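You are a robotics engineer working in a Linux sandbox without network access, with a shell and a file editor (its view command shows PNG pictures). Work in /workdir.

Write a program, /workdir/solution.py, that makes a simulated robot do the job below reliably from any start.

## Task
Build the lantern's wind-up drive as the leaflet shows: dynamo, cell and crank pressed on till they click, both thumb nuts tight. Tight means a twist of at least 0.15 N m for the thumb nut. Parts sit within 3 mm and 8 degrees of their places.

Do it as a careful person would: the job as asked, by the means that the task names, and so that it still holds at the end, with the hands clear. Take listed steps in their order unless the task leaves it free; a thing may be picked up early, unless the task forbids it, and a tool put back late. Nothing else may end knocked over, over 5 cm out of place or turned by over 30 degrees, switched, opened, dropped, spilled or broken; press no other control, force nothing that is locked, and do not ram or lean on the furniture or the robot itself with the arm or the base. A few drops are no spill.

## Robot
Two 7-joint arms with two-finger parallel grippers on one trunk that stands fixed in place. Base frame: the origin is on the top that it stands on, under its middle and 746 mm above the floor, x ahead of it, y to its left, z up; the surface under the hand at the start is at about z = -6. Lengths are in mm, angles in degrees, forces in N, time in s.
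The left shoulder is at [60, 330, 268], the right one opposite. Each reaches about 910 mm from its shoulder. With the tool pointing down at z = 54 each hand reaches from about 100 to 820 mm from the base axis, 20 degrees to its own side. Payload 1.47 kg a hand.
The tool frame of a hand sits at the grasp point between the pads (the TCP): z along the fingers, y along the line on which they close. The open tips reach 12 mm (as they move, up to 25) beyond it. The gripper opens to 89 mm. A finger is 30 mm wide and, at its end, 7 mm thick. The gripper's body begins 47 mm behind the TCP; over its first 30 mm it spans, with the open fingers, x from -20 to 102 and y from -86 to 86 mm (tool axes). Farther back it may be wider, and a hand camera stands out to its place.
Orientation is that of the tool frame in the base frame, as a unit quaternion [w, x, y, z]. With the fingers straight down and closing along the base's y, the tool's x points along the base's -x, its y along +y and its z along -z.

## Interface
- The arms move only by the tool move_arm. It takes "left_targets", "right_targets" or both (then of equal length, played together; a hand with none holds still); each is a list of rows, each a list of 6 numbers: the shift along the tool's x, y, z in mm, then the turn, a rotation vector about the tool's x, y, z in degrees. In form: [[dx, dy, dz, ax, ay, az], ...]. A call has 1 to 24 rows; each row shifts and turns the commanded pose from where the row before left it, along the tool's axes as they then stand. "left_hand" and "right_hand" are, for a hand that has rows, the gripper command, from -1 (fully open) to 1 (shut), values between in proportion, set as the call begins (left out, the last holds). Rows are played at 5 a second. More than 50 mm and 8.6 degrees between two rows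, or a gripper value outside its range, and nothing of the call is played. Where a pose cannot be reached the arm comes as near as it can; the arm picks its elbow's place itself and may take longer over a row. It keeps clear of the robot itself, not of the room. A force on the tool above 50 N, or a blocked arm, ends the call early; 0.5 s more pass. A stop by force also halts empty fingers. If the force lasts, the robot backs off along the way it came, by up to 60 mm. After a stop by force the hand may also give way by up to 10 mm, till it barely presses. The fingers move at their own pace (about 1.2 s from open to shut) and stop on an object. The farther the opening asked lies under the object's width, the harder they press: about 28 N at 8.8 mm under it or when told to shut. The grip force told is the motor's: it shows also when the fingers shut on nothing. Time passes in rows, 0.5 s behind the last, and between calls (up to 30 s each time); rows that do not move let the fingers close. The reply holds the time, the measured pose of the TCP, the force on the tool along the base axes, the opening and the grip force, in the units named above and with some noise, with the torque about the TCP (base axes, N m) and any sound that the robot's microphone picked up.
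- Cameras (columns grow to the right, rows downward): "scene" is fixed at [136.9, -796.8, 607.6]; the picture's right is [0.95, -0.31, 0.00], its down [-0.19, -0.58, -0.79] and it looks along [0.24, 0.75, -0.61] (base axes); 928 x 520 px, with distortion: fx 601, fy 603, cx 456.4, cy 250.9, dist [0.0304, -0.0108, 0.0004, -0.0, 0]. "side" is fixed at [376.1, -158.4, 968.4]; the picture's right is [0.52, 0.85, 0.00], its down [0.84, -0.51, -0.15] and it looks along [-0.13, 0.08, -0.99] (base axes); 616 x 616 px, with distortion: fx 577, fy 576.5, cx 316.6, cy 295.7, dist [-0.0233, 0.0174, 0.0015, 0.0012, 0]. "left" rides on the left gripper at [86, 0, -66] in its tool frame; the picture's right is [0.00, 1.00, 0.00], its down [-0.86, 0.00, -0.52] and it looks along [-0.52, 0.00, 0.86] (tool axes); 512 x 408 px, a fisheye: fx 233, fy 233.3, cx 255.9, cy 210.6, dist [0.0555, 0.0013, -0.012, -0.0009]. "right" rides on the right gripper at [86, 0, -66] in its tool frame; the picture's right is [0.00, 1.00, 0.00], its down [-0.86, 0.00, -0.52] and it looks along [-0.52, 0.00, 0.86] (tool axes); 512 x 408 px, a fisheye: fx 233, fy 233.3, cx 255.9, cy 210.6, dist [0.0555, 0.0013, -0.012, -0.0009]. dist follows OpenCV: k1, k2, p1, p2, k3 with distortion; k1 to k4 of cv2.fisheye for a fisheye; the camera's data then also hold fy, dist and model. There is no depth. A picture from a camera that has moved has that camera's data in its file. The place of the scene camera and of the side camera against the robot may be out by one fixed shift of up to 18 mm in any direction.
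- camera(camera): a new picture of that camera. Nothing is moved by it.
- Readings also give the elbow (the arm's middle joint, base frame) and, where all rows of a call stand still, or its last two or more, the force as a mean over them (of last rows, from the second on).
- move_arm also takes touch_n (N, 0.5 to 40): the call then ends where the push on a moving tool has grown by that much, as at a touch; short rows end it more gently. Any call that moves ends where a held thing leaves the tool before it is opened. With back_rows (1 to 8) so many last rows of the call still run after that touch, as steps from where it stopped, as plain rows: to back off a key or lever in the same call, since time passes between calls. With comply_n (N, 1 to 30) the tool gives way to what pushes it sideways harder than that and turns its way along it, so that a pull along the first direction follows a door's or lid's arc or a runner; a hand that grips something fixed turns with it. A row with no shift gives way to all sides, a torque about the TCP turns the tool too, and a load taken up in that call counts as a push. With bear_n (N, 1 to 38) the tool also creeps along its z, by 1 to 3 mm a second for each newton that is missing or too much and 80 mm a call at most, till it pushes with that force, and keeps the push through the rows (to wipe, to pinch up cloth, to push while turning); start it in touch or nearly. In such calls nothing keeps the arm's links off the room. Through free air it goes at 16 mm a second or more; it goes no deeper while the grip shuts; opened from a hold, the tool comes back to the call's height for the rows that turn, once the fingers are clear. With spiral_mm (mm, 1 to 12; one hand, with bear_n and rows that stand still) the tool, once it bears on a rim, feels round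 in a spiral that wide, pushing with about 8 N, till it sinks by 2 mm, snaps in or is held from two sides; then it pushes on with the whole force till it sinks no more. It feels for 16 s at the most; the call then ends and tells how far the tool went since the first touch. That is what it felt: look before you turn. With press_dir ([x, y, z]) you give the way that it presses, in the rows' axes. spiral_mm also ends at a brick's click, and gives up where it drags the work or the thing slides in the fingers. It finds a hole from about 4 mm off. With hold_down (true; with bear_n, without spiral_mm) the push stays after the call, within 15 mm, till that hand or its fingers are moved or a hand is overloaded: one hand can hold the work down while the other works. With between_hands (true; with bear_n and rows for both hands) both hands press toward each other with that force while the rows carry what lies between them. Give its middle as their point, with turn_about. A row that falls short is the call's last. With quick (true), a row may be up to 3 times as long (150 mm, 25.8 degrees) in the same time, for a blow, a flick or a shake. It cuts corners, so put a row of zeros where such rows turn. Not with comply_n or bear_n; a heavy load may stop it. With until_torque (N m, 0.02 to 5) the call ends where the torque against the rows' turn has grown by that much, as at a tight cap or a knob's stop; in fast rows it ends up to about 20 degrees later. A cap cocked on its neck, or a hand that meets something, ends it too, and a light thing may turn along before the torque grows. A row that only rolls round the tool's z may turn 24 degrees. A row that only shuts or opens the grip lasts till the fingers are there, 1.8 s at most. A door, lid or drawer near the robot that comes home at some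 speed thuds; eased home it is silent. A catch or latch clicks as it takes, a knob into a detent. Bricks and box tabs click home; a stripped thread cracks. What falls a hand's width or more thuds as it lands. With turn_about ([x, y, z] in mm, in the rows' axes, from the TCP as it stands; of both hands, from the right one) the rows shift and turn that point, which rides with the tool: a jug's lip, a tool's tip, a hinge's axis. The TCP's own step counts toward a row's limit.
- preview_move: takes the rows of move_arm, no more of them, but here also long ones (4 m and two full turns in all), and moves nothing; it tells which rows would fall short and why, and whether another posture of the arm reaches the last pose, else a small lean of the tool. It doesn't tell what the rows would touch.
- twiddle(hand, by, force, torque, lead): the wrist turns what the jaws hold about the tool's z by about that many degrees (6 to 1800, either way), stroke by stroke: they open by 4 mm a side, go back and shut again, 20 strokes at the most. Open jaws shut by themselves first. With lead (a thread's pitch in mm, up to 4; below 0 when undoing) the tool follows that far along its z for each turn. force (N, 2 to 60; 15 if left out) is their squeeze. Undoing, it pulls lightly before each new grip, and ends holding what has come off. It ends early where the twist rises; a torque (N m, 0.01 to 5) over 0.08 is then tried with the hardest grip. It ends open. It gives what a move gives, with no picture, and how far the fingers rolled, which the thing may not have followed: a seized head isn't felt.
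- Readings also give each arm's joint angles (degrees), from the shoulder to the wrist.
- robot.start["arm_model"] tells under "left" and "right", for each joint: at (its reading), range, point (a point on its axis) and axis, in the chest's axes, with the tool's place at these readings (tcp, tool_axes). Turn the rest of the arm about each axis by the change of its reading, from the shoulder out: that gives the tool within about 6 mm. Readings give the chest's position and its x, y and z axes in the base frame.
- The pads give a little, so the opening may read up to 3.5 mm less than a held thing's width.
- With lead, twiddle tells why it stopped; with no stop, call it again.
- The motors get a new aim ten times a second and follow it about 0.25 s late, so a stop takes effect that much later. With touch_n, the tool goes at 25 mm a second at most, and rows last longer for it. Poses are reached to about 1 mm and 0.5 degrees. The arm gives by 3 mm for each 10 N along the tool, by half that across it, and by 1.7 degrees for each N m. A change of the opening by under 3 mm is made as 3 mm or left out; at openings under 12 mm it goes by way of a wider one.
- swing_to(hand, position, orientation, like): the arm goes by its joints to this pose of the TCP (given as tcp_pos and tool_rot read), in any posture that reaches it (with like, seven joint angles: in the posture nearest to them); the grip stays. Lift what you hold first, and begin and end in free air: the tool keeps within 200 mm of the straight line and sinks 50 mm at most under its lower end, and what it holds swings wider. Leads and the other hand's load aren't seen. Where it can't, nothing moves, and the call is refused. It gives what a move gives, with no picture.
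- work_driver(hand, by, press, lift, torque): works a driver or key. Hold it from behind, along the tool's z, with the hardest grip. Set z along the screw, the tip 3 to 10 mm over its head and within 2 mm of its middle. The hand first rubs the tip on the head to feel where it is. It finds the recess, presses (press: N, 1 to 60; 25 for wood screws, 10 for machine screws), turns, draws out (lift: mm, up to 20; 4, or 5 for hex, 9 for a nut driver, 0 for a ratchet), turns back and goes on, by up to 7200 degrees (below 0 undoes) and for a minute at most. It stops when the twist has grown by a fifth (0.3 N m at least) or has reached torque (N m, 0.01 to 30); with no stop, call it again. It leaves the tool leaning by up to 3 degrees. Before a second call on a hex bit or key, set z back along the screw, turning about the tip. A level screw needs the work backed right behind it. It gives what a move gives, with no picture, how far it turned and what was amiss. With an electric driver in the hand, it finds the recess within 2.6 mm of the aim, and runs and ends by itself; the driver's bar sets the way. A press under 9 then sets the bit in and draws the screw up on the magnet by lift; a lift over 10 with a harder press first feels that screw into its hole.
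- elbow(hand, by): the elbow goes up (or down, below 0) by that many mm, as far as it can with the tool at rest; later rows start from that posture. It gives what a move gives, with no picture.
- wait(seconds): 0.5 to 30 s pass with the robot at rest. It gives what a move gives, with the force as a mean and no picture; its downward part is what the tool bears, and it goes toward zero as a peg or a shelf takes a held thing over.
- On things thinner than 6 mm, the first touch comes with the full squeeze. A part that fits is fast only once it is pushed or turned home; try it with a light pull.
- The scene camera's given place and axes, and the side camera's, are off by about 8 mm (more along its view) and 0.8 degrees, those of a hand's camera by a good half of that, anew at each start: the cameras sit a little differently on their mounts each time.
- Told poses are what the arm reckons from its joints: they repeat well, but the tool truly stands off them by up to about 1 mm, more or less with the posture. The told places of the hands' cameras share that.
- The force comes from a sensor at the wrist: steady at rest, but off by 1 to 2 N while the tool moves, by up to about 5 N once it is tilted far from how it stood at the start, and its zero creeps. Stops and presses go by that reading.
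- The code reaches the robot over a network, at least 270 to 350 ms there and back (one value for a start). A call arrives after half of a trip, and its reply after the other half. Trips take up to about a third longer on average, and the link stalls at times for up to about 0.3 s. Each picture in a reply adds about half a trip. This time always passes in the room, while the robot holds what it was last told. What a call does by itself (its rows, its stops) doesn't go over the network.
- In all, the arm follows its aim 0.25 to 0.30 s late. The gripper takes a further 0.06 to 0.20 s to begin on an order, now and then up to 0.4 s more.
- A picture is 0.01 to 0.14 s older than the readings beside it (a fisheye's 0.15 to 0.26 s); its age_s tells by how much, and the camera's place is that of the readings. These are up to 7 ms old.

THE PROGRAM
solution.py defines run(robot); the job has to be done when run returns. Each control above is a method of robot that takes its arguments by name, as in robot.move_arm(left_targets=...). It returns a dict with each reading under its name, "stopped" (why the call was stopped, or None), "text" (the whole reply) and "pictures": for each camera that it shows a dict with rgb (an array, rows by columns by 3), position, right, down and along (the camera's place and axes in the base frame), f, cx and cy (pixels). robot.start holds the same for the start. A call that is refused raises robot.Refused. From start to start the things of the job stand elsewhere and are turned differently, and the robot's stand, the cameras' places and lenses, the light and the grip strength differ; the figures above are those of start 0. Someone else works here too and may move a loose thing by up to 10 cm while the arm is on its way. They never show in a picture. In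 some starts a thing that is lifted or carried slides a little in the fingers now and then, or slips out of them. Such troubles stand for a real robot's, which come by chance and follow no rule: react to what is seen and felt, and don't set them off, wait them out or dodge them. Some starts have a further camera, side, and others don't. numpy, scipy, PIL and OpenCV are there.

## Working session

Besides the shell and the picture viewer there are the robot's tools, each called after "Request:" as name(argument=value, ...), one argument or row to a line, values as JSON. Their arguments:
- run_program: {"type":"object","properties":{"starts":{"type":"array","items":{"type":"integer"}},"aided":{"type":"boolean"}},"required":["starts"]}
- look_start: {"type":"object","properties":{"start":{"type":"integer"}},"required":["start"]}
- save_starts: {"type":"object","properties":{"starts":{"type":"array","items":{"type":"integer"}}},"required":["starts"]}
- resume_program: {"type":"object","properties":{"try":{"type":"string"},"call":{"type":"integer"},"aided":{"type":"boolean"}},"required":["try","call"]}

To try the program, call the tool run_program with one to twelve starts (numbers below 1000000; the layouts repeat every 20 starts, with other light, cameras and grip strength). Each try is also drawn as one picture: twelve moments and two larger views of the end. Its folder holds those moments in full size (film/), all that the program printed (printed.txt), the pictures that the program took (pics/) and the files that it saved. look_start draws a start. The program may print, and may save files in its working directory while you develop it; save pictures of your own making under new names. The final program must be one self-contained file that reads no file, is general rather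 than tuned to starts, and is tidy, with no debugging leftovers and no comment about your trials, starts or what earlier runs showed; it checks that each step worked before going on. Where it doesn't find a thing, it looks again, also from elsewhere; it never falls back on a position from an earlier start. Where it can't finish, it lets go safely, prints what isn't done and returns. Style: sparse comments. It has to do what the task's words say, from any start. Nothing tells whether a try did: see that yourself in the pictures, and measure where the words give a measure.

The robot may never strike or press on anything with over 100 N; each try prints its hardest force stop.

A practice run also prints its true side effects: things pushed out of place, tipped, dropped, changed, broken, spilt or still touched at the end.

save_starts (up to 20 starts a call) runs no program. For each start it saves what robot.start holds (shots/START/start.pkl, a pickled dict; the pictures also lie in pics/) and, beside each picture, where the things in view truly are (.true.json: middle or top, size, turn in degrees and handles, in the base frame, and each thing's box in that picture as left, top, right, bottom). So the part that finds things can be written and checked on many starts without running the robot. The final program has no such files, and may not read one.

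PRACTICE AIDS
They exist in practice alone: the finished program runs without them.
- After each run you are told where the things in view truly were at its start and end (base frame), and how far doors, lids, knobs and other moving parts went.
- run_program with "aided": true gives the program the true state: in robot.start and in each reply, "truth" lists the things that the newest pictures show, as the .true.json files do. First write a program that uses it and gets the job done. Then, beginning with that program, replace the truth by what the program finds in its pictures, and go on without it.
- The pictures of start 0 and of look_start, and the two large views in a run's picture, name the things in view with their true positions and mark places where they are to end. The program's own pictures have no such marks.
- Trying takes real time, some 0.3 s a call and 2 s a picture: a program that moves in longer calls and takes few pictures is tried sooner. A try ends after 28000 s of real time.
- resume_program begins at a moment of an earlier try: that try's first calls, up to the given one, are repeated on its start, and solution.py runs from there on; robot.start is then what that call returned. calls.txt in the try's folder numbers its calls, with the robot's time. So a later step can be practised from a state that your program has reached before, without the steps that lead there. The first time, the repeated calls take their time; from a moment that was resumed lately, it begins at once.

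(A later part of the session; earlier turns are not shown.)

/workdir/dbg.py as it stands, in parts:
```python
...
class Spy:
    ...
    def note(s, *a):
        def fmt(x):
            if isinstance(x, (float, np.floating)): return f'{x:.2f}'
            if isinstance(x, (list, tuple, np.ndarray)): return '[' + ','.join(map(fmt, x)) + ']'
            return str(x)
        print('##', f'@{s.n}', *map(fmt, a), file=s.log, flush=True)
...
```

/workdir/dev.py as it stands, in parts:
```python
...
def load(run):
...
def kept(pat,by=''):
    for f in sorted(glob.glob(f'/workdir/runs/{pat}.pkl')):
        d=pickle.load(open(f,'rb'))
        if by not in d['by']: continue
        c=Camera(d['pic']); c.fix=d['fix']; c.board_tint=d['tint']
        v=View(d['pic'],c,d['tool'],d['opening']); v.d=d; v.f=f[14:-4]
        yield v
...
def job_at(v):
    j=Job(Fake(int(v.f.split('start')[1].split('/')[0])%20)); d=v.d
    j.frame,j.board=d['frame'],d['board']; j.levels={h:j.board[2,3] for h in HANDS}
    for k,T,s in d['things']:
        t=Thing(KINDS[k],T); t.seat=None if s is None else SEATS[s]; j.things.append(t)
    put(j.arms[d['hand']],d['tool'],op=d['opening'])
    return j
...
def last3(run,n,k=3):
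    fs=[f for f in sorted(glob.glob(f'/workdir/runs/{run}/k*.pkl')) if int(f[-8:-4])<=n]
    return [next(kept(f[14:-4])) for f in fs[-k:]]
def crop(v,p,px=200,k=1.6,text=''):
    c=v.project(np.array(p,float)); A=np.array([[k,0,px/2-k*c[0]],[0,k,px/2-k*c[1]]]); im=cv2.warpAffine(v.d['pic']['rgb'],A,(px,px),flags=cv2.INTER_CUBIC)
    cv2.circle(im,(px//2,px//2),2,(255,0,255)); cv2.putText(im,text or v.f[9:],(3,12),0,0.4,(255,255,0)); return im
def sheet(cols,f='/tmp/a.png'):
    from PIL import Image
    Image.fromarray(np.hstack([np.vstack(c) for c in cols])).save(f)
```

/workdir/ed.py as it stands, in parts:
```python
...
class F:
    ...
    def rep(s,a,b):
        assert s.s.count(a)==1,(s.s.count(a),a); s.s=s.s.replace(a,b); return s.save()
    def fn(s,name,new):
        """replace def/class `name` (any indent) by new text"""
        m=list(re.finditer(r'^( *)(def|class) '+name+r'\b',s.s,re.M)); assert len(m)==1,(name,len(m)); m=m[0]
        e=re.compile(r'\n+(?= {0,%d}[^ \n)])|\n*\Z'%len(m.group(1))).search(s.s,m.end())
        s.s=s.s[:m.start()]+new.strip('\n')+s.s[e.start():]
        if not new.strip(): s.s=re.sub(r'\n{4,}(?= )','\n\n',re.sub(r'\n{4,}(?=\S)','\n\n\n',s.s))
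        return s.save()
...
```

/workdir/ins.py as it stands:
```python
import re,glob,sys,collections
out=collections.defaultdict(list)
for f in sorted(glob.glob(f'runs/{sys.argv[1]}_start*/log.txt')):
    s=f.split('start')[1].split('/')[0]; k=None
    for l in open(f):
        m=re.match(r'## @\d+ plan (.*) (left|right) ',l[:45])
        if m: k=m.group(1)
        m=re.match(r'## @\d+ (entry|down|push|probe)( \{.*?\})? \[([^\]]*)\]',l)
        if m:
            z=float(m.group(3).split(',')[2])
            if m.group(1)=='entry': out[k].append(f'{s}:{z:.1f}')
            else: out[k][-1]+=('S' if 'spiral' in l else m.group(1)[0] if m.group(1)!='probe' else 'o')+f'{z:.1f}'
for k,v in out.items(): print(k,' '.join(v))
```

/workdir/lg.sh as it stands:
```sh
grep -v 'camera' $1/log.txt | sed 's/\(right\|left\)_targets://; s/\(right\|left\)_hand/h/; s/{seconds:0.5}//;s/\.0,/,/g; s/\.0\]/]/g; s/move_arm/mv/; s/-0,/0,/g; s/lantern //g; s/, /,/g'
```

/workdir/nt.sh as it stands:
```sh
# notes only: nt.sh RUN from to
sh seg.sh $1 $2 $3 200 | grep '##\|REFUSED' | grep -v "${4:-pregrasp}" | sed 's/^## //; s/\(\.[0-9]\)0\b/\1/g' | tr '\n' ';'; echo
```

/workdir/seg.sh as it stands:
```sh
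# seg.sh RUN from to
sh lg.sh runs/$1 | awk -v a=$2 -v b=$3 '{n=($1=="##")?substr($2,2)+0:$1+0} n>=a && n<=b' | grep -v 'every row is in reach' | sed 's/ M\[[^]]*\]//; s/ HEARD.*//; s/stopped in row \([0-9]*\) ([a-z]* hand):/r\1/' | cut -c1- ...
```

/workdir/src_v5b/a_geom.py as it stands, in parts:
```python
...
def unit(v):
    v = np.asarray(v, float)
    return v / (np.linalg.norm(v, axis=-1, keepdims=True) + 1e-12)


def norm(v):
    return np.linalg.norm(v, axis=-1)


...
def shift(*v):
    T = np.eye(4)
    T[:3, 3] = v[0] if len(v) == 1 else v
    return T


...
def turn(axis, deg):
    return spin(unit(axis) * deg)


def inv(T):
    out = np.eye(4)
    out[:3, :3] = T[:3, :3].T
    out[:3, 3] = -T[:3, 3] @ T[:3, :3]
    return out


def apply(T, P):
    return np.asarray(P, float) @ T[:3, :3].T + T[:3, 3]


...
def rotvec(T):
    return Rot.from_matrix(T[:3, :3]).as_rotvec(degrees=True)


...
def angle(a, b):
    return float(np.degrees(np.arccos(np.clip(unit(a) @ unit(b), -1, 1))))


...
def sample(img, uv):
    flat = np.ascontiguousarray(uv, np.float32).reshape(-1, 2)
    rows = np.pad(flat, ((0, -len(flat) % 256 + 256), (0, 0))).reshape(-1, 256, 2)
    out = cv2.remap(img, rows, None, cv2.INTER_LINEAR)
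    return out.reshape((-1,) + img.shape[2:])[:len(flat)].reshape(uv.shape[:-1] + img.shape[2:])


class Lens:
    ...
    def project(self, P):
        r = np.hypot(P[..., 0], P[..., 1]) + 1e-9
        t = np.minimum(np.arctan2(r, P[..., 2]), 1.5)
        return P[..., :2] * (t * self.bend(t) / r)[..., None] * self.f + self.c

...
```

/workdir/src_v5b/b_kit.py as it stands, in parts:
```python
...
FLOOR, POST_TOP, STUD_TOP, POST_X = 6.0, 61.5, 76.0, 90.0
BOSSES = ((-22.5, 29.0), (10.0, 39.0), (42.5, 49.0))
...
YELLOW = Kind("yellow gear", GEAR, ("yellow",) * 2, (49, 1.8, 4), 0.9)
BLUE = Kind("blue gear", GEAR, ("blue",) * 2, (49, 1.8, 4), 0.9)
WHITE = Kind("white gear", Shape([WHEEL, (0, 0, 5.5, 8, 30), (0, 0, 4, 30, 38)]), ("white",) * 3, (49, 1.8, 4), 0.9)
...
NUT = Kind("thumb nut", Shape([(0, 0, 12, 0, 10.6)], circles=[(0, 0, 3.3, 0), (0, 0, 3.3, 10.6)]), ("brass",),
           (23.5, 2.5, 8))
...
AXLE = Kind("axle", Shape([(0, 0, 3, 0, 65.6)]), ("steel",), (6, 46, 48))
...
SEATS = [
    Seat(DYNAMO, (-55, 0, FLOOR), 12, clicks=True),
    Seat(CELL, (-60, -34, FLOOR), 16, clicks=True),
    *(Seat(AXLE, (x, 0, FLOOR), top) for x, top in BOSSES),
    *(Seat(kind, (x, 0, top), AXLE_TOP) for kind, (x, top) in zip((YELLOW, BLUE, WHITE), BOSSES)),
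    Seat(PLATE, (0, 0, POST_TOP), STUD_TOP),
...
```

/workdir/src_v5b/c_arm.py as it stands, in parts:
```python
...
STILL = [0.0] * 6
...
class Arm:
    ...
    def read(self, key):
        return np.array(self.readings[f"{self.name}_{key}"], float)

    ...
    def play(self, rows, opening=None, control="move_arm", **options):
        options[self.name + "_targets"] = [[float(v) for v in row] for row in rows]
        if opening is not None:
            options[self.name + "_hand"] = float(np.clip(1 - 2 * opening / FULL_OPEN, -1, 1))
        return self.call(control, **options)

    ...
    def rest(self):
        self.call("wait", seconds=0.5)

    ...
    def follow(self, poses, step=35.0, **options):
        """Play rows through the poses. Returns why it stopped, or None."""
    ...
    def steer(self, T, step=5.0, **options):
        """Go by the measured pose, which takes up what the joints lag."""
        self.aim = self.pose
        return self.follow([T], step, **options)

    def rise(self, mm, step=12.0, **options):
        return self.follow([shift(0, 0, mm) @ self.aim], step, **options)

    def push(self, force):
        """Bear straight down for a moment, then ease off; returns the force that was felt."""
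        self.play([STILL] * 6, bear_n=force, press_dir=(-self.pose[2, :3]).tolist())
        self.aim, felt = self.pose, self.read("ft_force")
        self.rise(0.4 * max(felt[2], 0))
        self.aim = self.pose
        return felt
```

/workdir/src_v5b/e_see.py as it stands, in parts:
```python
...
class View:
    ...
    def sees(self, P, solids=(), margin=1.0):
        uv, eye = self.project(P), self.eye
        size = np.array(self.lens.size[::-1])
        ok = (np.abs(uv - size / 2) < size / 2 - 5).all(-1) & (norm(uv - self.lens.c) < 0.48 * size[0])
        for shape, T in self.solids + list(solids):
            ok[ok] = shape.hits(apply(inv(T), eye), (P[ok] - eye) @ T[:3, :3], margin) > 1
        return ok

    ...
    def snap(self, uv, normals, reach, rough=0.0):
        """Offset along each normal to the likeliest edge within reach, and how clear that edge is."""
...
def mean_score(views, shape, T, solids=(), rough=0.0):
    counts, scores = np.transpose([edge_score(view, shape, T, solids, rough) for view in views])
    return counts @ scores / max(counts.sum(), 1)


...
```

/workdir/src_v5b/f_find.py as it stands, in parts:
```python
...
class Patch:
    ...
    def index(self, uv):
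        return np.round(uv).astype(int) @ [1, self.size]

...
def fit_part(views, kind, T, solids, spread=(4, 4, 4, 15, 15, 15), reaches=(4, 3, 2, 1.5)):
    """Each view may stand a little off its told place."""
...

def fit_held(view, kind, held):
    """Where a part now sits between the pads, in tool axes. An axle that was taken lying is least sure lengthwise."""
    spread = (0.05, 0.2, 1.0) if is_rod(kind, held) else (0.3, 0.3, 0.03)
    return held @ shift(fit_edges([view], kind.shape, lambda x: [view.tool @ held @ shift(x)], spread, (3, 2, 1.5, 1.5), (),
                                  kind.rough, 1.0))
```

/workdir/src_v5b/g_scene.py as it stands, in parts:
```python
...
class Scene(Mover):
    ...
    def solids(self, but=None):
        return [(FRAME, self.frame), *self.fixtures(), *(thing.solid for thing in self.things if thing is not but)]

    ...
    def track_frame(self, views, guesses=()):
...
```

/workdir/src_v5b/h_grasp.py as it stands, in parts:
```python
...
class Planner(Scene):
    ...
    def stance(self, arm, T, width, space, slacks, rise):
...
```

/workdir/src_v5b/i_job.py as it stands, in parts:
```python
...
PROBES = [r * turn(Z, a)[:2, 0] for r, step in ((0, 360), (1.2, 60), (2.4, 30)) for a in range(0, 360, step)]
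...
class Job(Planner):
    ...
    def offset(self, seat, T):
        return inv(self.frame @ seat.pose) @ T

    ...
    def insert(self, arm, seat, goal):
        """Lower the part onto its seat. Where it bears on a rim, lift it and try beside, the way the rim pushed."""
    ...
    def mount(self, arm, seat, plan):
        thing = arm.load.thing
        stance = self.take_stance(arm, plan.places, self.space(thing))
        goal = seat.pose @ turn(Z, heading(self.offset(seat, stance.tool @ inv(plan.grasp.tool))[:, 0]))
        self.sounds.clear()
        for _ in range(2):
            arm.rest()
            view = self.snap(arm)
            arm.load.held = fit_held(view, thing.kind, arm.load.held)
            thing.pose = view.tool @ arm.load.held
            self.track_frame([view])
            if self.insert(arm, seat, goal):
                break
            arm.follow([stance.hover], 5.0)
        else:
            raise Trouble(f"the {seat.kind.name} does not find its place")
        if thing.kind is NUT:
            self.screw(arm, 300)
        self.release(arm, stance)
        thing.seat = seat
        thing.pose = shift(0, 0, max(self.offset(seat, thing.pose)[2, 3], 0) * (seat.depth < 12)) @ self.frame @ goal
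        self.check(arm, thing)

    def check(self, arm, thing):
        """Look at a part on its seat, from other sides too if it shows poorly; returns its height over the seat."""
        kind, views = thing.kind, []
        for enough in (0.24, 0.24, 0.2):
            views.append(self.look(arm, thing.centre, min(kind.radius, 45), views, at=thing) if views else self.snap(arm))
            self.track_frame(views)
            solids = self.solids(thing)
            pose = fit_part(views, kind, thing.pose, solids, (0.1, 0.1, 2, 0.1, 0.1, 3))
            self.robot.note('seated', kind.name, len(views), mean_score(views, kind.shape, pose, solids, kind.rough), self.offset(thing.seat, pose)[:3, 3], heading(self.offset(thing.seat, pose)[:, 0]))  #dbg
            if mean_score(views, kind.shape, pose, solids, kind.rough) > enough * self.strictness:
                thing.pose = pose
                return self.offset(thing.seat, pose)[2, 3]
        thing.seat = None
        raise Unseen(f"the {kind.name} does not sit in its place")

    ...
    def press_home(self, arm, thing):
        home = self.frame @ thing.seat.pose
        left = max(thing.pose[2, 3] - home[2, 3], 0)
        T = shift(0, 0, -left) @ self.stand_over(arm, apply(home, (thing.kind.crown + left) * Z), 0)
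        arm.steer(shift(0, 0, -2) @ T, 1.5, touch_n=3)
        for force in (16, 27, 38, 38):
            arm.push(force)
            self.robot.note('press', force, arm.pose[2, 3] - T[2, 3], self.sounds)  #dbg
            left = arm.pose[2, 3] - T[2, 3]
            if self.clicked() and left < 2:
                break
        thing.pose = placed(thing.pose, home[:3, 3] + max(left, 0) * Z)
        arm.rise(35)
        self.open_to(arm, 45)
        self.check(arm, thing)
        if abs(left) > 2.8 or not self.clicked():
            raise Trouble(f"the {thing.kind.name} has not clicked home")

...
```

```bash
cd /workdir && cat > /tmp/s.py <<'E'
exec(open('dev.py').read())
cols=[]
for n in (283,324):
    v=last3('017_start203',n,1)[0]; j=job_at(v)
    p=apply(j.frame,[10,0,39])
    cols.append([crop(v,p,420,3.0)])
v=last3('017_start203',349,1)[0]; j=job_at(v); cols.append([crop(v,apply(j.frame,[10,0,39]),420,2.5)])
sheet(cols)
E
python3 - < /tmp/s.py; python3 ins.py 017 2>&1 | cut -c1-420 | head -14
```

```text
dynamo 200:2.6d2.0 201:5.7p1.0 202:3.4d3.1 203:4.8p4.6o4.4p1.1d1.1 204:5.1p2.6d2.5 205:4.6p5.3o3.2d3.2 206:4.6p4.3o2.7d0.5 207:2.0d0.5 208:2.7d0.5 209:5.3p5.6o4.8p0.5 210:2.4d0.8 211:4.7p1.1d1.1
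cell 200:6.9d1.2 201:7.9p1.1d1.0 202:6.6d1.9 203:6.3d1.0 204:6.2d0.9 205:6.5d1.3 206:6.2d0.8 207:9.0p0.7 208:6.9d2.0 209:8.4p2.2d1.5 210:6.7d1.1 211:6.1d1.4
axle 200:19.1d0.0 200:29.3d-0.2 200:39.8d-0.1 201:22.4p20.6d-0.4 201:32.3p22.9d14.5 201:39.7d-0.1 202:21.9p0.1 202:29.7d0.5 202:40.5d17.2p-0.5 203:22.9p21.0o21.7p2.2d0.0 203:32.5p26.5d21.2o32.4p32.1o33.3p33.1o33.1p33.2o33.4p33.0o32.5p32.6o32.7p30.6d-1.5 203:39.3d0.1 204:22.2p9.3d0.1 204:29.1d-0.2 204:42.5p28.3d-0.1 205:21.7p22.0o20.6d-0.4 205:29.2d-0.1 205:40.0d-0.3 206:21.4p1.9d-0.4 206:32.3p30.8d-0.5 206:38.9d-0.1 
yellow gear 200:38.9d0.9 201:40.3d-0.3 202:39.0d0.7 203:39.3d0.3 204:40.2d0.6 205:39.7d0.4 206:39.5d-0.3 207:39.5d0.2 208:40.0d0.2 209:39.6d0.2 210:40.5d-0.6 211:39.9d0.3
blue gear 200:30.3d0.7 201:29.8d0.3 202:30.9p31.0o31.0p31.2o29.9d-1.1 203:29.4d-0.5 204:29.3d0.7 205:28.8d0.7 206:30.0d0.8 207:29.5d0.6 208:29.8d0.4 209:29.7d0.6 210:28.9d0.0 211:29.4d0.5
white gear 200:19.2d0.5 201:19.9d0.5 202:19.8d0.7 203:20.0d0.6 204:19.6d0.5 205:20.1d0.5 206:19.3d0.1 207:19.4d0.5 208:19.8d0.4 209:20.2d0.5 210:19.5d0.4 211:19.7d0.4
top plate 200:11.5d0.5 201:11.0d0.0 202:10.9d0.6 203:11.2d0.3 204:10.3d0.6 205:10.9d0.3 206:10.2d0.4 207:10.7d0.1 208:18.6p9.6d0.2 209:11.0d-0.6 210:11.9d0.4 211:11.5d0.5
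thumb nut 200:8.4p8.3o8.4p8.4o11.0p10.3o9.2p8.0o10.5p7.9o11.5p11.4o11.1p10.7o11.5p11.3o7.8p7.8o11.4p11.3o11.3p11.3 200:7.5p7.5o9.2p7.8o9.7p7.7o7.8p7.6o10.1p9.8o11.2p11.0o10.8p7.4 200:10.2p10.2o9.4p8.7o9.1p6.6 201:8.8p6.5 201:9.0p8.9o6.6 202:6.4 202:6.6 203:6.6 203:6.6 204:6.2 204:6.2 205:6.4 205:9.9p9.7o8.8p8.7o6.4 206:6.1 206:6.7 207:8.2p6.4 207:6.1 208:6.0 208:6.2 209:6.3 209:7.8p5.8 210:6.3 210:6.4 211:6.3 211:6.4
crank 200:2.7d0.3 201:5.2p4.9o5.4p1.2d1.1 202:3.0d1.0 203:3.6d1.0 204:1.6d1.3 205:4.9p5.0o6.1p0.8 206:6.0p5.1o2.0d0.9 207:3.0d0.9 208:3.0d3.1 209:5.6p5.8o2.8d0.6 210:5.2p5.0o5.0p1.1d1.1 211:3.6d0.8
```

View /tmp/a.png

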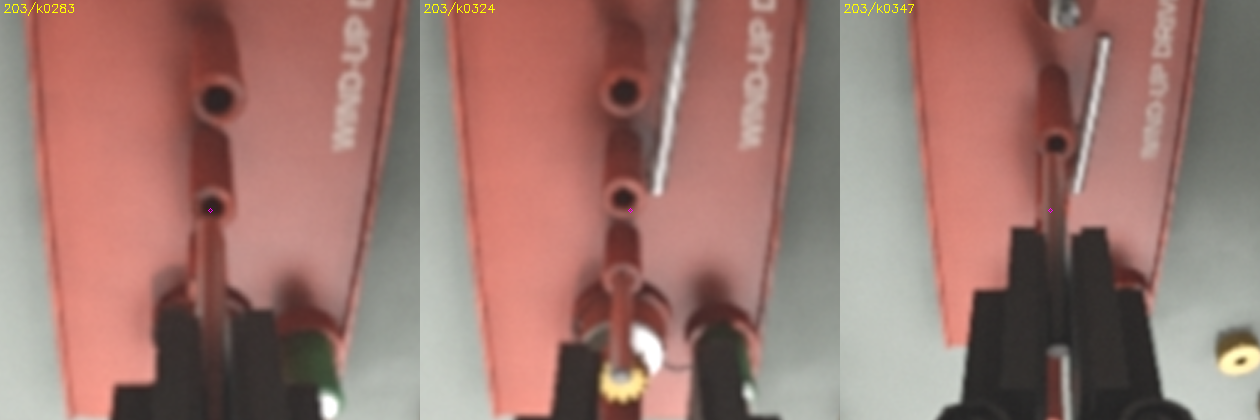

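```bash
cd /workdir && for r in 205 207; do L=$(find runs/017_start$r -name log.txt); n=$(grep TROUBLE $L | head -1 | sed 's/## @\([0-9]*\).*/\1/'); sh nt.sh 017_start$r $((n-16)) $n xxx; done; L=$(find runs/017_start205 -name log.txt); n=$(grep TROUBLE $L | head -1 | sed 's/## @\([0-9]*\).*/\1/'); sh seg.sh 017_start205 $((n-3)) $n 150; sh nt.sh 017_start205 $n $((n+60)); cat > /tmp/s.py <<'E'
exec(open('dev.py').read())
pos=[];neg=[]
for v in kept('01[2467]_*/k*','check'):
    j=job_at(v); seated={SEATS.index(t.seat) for t in j.things if t.seat}
    if any(t.seat and t.kind in (YELLOW,BLUE,WHITE) for t in j.things) or not any(t.seat and t.kind is AXLE for t in j.things): continue
    ax=[t for t in j.things if t.seat and t.kind is AXLE]
    for x,top in BOSSES:
        c=apply(j.frame,[x,0,top]); t=[t for t in ax if norm((t.centre-c)[:2])<4]
        ring=c+np.array([4.4*turn(Z,a)[:3,0] for a in range(0,360,30)])
        if not v.sees(c[None]+2*Z,j.solids(t[0] if t else None),0.5)[0]: continue
        r=sample(v.img,v.project(c[None]))[0,0]/np.median(sample(v.img,v.project(ring))[:,0])
        (pos if t else neg).append((round(float(r),2),v.f))
for a in pos,neg:
    print(len(a),np.percentile([x for x,_ in a],[0,1,5,50,95,99,100]))
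print(sorted(pos)[:6],sorted(neg)[-5:])
E
python3 - < /tmp/s.py
```

```text
@344 inspect blue gear 0.82 [235.67,171.1,8.26] 19.46 [0.89,2.38,0.52] -1.75;@347 plan blue gear right True [2.0,0.35,0.23] lean 9.46 10.0 left 0.0 [0.0,0.0,7.54] 49;@348 pregrasp blue gear 226 0.39 [-0.07,0.15,-0.0];@352 TROUBLE the fingers missed the blue gear;
@107 frame 0.6 [0.11,-0.08] -0.03;@107 seated dynamo 1 0.4 [-0.0,0.01,-0.5] 60.0;@114 press 16 2.3 [snap];@116 press 27 2.6 [snap];@118 press 38 3.2 [snap];@120 press 38 3.2 [snap];@123 frame 0.57 [-1.67,1.26] -0.15;@123 seated dynamo 1 0.36 [-0.01,0.0,0.55] 60.0;@123 TROUBLE the dynamo has not clicked home;
349 r mv {touch_n:5,[1.3,-0.2,8.5,0.1,0.1,0.3]} t624.1 p[234.9,177.5,48.5] F[-0.1,-0.2,0] o62.8 g0.1 
350 r mv {touch_n:5,[4.4,-0.4,23.7,0.1,0.1,0.3]} t626.0 p[233.5,178,24.9] F[0,-0.2,0.2] o62.8 g0.0 
351 r mv {[0,0,0,0,0,0],h:1.0} t628.6 p[233.6,179.7,28] F[0.2,0.9,4.7] o32.8 g26.1 
352 r mv {[0,0,0,0,0,0],h:-0.42} t630.6 p[233.5,179.6,27.9] F[-0.3,-0.3,0.1] o62.8 g0.0 
## @352 TROUBLE the fingers missed the blue gear
@352 TROUBLE the fingers missed the blue gear;@361 frame 0.38 [-0.46,-0.8] -0.6;@375 identify blue gear 1.0 [[243.08,170.12,6.22],13.56];@387 inspect blue gear 1.16 [242.55,170.67,6.54] 12.24 [-0.53,0.55,0.32] -0.48;@390 plan blue gear left True [3.0,0.45,0.03] lean 7.76 20.0 left 0.0 [0.0,0.0,8.19] 49;@399 frame 0.47 [0.33,0.84] 0.31;@403 entry [0.08,0.59,28.81] [0.19,0.03,0.02];@404 down [0.33,0.47,0.71] [0.11,0.08,0.13];@407 frame 0.46 [-0.19,0.01] 0.14;@407 seated blue gear 1 0.42 [-0.0,0.0,-0.69] 120.0;
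228 [0.26 0.42 0.73 0.84 1.03 1.11 1.19]
119 [0.26 0.26 0.27 0.4  0.71 1.03 1.1 ]
[(0.26, '014_start34/k0419'), (0.36, '014_start34/k0425'), (0.41, '014_start34/k0422'), (0.44, '017_start203/k0355'), (0.66, '014_start34/k0419'), (0.69, '017_start205/k0231')] [(0.76, '014_start20/k0460'), (0.76, '016_start103/k0206'), (0.87, '016_start105/k0165'), (1.06, '016_start105/k0165'), (1.1, '017_start203/k0324')]
```

```bash
cd /workdir && cat > /tmp/s.py <<'E'
exec(open('dev.py').read())
pos=[];neg=[]
for v in kept('01[467]_*/k*','check'):
    j=job_at(v); j.robot.note=lambda *a:None
    if any(t.seat and t.kind in (YELLOW,BLUE,WHITE) for t in j.things) or not any(t.seat and t.kind is AXLE for t in j.things): continue
    try: j.track_frame([v])
    except Trouble: continue
    ax=[t for t in j.things if t.seat and t.kind is AXLE]
    for x,top in BOSSES:
        c=apply(j.frame,[x,0,top]); t=[t for t in ax if norm((t.centre-c)[:2])<4]
        ring=np.array([turn(Z,a)[:3,0] for a in range(0,360,30)])
        if not v.sees(c[None]+2*Z,j.solids(t[0] if t else None),0.5)[0]: continue
        a,b=(sample(v.img,v.project(c+k*ring))[:,0] for k in (1.2,4.4))
        T=j.frame@shift(x,0,FLOOR); so=j.solids(t[0] if t else None)
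        sc=mean_score([v],AXLE.shape,fit_part([v],AXLE,T,so,(0.1,0.1,2,0.1,0.1,3)),so)
        (pos if t else neg).append((round(float(np.median(a)/np.median(b)),2),round(sc,2),round(angle(v.eye-c,Z)),v.f,x,v,c))
for a in pos,neg:
    print(len(a),*[np.percentile([x[i] for x in a],[0,1,5,25,50,75,95,99,100]) for i in (0,1,2)],sep='\n')
pos.sort(key=lambda x:x[0]); neg.sort(key=lambda x:-x[0])
print([p[:5] for p in pos[:8]],[p[:5] for p in neg[:8]],sep='\n')
sheet([[crop(p[5],p[6],150,3),crop(n[5],n[6],150,3)] for p,n in zip(pos[:8],neg[:8])])
E
timeout 570 python3 - < /tmp/s.py
```

```text
171
[0.26 0.38 0.71 0.8  0.85 0.93 1.02 1.16 1.31]
[0.1  0.15 0.24 0.34 0.45 0.55 0.65 0.7  0.73]
[ 8.  11.1 15.  28.  32.  39.  54.5 62.3 72. ]
88
[0.26 0.27 0.28 0.35 0.41 0.52 0.75 0.9  1.08]
[0.02 0.03 0.03 0.08 0.11 0.16 0.29 0.4  0.6 ]
[17.   17.87 19.   24.   37.5  43.25 59.2  78.52 82.  ]
[(0.26, np.float64(0.24), 40, '014_start34/k0419', 10.0), (0.38, np.float64(0.1), 31, '014_start34/k0422', 10.0), (0.38, np.float64(0.26), 28, '017_start203/k0324', 10.0), (0.39, np.float64(0.12), 29, '014_start34/k0425', 10.0), (0.51, np.float64(0.22), 36, '017_start203/k0355', 10.0), (0.7, np.float64(0.47), 50, '014_start33/k0316', 10.0), (0.7, np.float64(0.6), 45, '014_start33/k0316', 42.5), (0.7, np.float64(0.62), 45, '014_start34/k0419', -22.5)]
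[(1.08, np.float64(0.14), 82, '016_start105/k0165', 42.5), (0.87, np.float64(0.22), 78, '016_start105/k0165', 10.0), (0.78, np.float64(0.16), 73, '016_start103/k0206', 42.5), (0.77, np.float64(0.08), 48, '014_start20/k0460', 42.5), (0.76, np.float64(0.11), 39, '014_start20/k0460', 10.0), (0.72, np.float64(0.13), 47, '014_start40/k0242', 42.5), (0.71, np.float64(0.08), 38, '014_start38/k0220', 10.0), (0.66, np.float64(0.34), 33, '017_start210/k0229', 10.0)]
```

View /tmp/a.png

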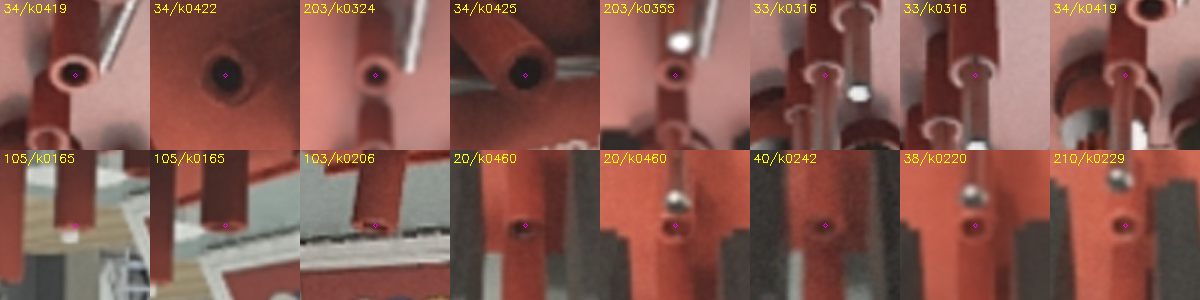

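```bash
cd /workdir && cat ed.py && cat > /tmp/s.py <<'E'
from ed import F
f=F('c_arm.py')
f.fn('push','''    def push(self, force):
        """Bear straight down for a moment, then ease off; returns the height and the force under load."""
        self.play([STILL] * 6, bear_n=force, press_dir=(-self.pose[2, :3]).tolist())
        self.aim, height, felt = self.pose, self.pose[2, 3], self.read("ft_force")
        self.rise(0.4 * max(felt[2], 0))
        self.aim = self.pose
        return height, felt
''')
f=F('i_job.py')
f.fn('insert','''    def insert(self, arm, seat, goal, probes):
        """Lower the part onto its seat. Where it bears on a rim, lift it and try beside, the way the rim pushed."""
        def left():
            return self.offset(seat, arm.pose @ arm.load.held)[2, 3]

        def slides_on():
            if left() > 1 and seat.kind is not NUT:
                arm.rise(-left() - 1, 4.0, touch_n=5)
                where('down')  #dbg
            for _ in range(3):
                if left() > 1.5 and seat.depth > 12:
                    arm.push(8)
                    arm.rise(-left() - 1, 4.0, touch_n=5)
                    where('down')  #dbg
            return seat.depth < 12 or left() < seat.depth - 12

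        def where(tag):  #dbg
            self.robot.note(tag, self.offset(seat, arm.pose @ arm.load.held)[:3, 3], rotvec(arm.pose @ inv(home)))  #dbg

        home, rim = self.frame @ goal @ inv(arm.load.held), seat.depth
        free, untried, hints = arm.read("ft_force"), list(PROBES), []
        for _ in range(probes):
            aside = untried.pop(np.argmin(norm(untried - np.mean(hints, 0)) + 0.8 * norm(untried)) if hints else 0)
            for up, step in ((left() - 1, 5), (seat.depth + 4.5, 2), (seat.depth + 2, 2), (seat.depth - 3.4, 1)):
                if up < left() - 0.5 and arm.steer(shift(*aside, up) @ home, step, touch_n=3.5):
                    break
            where('probe' if hints else 'entry')  #dbg
            if left() > seat.depth - 2.1:
                hints.append(aside + 1.5 * unit((arm.push(8)[1] - free)[:2]))
                where('push')  #dbg
            if left() < rim - 2.1 and slides_on():
                return True
            rim = np.clip(left(), rim, seat.depth + 2.5)
            arm.rise(max(seat.depth - left(), 0) + 4, 2.0)
        return False

    def is_in_boss(self, arm, seat):
        """Whether the lowered axle went into its boss, and not down beside it."""
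        self.track_frame([self.snap(arm)])
        self.robot.note('inboss', self.offset(seat, arm.pose @ arm.load.held)[:3, 3])  #dbg
        return norm(self.offset(seat, arm.pose @ arm.load.held)[:2, 3]) < 4
''')
f.rep('''        for _ in range(2):
            arm.rest()
            view = self.snap(arm)''','''        for probes in (4, 7, 11, 15):
            arm.rest()
            view = self.snap(arm)''')
f.rep('''            if self.insert(arm, seat, goal):
                break
            arm.follow([stance.hover], 5.0)''','''            if self.insert(arm, seat, goal, probes) and (seat.kind is not AXLE or self.is_in_boss(arm, seat)):
                break
            arm.rise(stance.hover[2, 3] - arm.aim[2, 3], 5.0)''')
f.rep('''        for enough in (0.24, 0.24, 0.2):''','''        for enough in (0.3, 0.26, 0.2):''')
f.rep('''            solids = self.solids(thing)
            pose = fit_part(views, kind, thing.pose, solids, (0.1,''','''            solids = self.solids(thing)
            if kind is AXLE and gapes(views[-1], apply(self.frame @ thing.seat.pose, thing.seat.depth * Z), solids):
                break
            pose = fit_part(views, kind, thing.pose, solids, (0.1,''')
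f.rep('''            arm.push(force)
            self.robot.note('press', force, arm.pose[2, 3] - T[2, 3], self.sounds)  #dbg
            left = arm.pose[2, 3] - T[2, 3]
''','''            left = arm.push(force)[0] - T[2, 3]
            self.robot.note('press', force, left, self.sounds)  #dbg
''')
f=F('f_find.py')
f.rep('''def fit_held(''','''def gapes(view, mouth, solids):
    """Whether a boss shows its dark, empty bore."""
    ring = np.array([turn(Z, a)[:3, 0] for a in range(0, 360, 30)])
    bore, rim = (np.median(sample(view.img, view.project(mouth + r * ring))[:, 0]) for r in (1.2, 4.4))
    return bore < 0.6 * rim and view.sees(mouth + 2 * Z + ring, solids, 0.5).all()


def fit_held(''')
E
python3 - < /tmp/s.py; sh mk.sh; grep -h " press " $(find runs/017_start2* -name log.txt) | sed 's/## @[0-9]* press //' | tr '\n' ';' | sed 's/\[snap\]/s/g; s/\[\]//g'; echo; python3 ins.py 014 | grep axle | grep -o ' 34:[^ ]*'
```

```text
import re
class F:
    def __init__(s,f): s.f='/workdir/src/'+f; s.s=open(s.f).read()
    def rep(s,a,b):
        assert s.s.count(a)==1,(s.s.count(a),a); s.s=s.s.replace(a,b); return s.save()
    def fn(s,name,new):
        """replace def/class `name` (any indent) by new text"""
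        m=list(re.finditer(r'^( *)(def|class) '+name+r'\b',s.s,re.M)); assert len(m)==1,(name,len(m)); m=m[0]
        e=re.compile(r'\n+(?= {0,%d}[^ \n)])|\n*\Z'%len(m.group(1))).search(s.s,m.end())
        s.s=s.s[:m.start()]+new.strip('\n')+s.s[e.start():]
        if not new.strip(): s.s=re.sub(r'\n{4,}(?= )','\n\n',re.sub(r'\n{4,}(?=\S)','\n\n\n',s.s))
        return s.save()
    def save(s): open(s.f,'w').write(s.s); return s
16 2.30 ;27 2.20 s;38 3.10 s;38 0.60 s;16 0.70 s;16 1.70 ;27 0.50 s;16 1.40 ;27 0.20 s;16 0.40 s;16 1.79 ;27 0.39 s;16 0.10 s;16 1.00 s;16 0.99 s;16 1.30 ;27 0.10 s;16 0.40 s;16 0.90 s;16 1.20 ;27 0.20 s;16 0.60 s;16 1.59 ;27 0.49 s;16 1.50 ;27 0.10 s;16 0.70 s;16 1.79 ;27 1.79 ;38 0.49 s;16 1.40 ;27 0.10 s;16 0.50 s;16 1.80 ;27 0.60 s;16 2.30 s;27 2.60 s;38 3.20 s;38 3.20 s;16 1.20 s;16 0.80 s;16 0.99 s;16 1.20 ;27 -0.00 s;16 0.40 s;16 0.19 s;16 1.60 ;27 1.10 s;16 0.80 s;16 1.00 s;16 1.40 ;27 -0.00 s;16 1.50 s;16 1.79 ;27 0.19 s;16 -0.20 s;16 0.70 s;16 1.79 ;27 0.19 s;
 34:19.6d-0.5
 34:32.9p20.1d15.7o33.0p32.5o33.8p33.6o33.7p33.5o33.7p33.5o33.6p33.5o33.5p32.2o33.4p32.9o29.1d0.8
```

```bash
cd /workdir && cp -r src src_v5c && (timeout 550 python3 dry.py 0 1 0.0 2>&1 | tail -5 & timeout 550 python3 dry.py 0 2 0.02 2>&1 | tail -5; wait)
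```

```text
done
12 68
done
12 74
```

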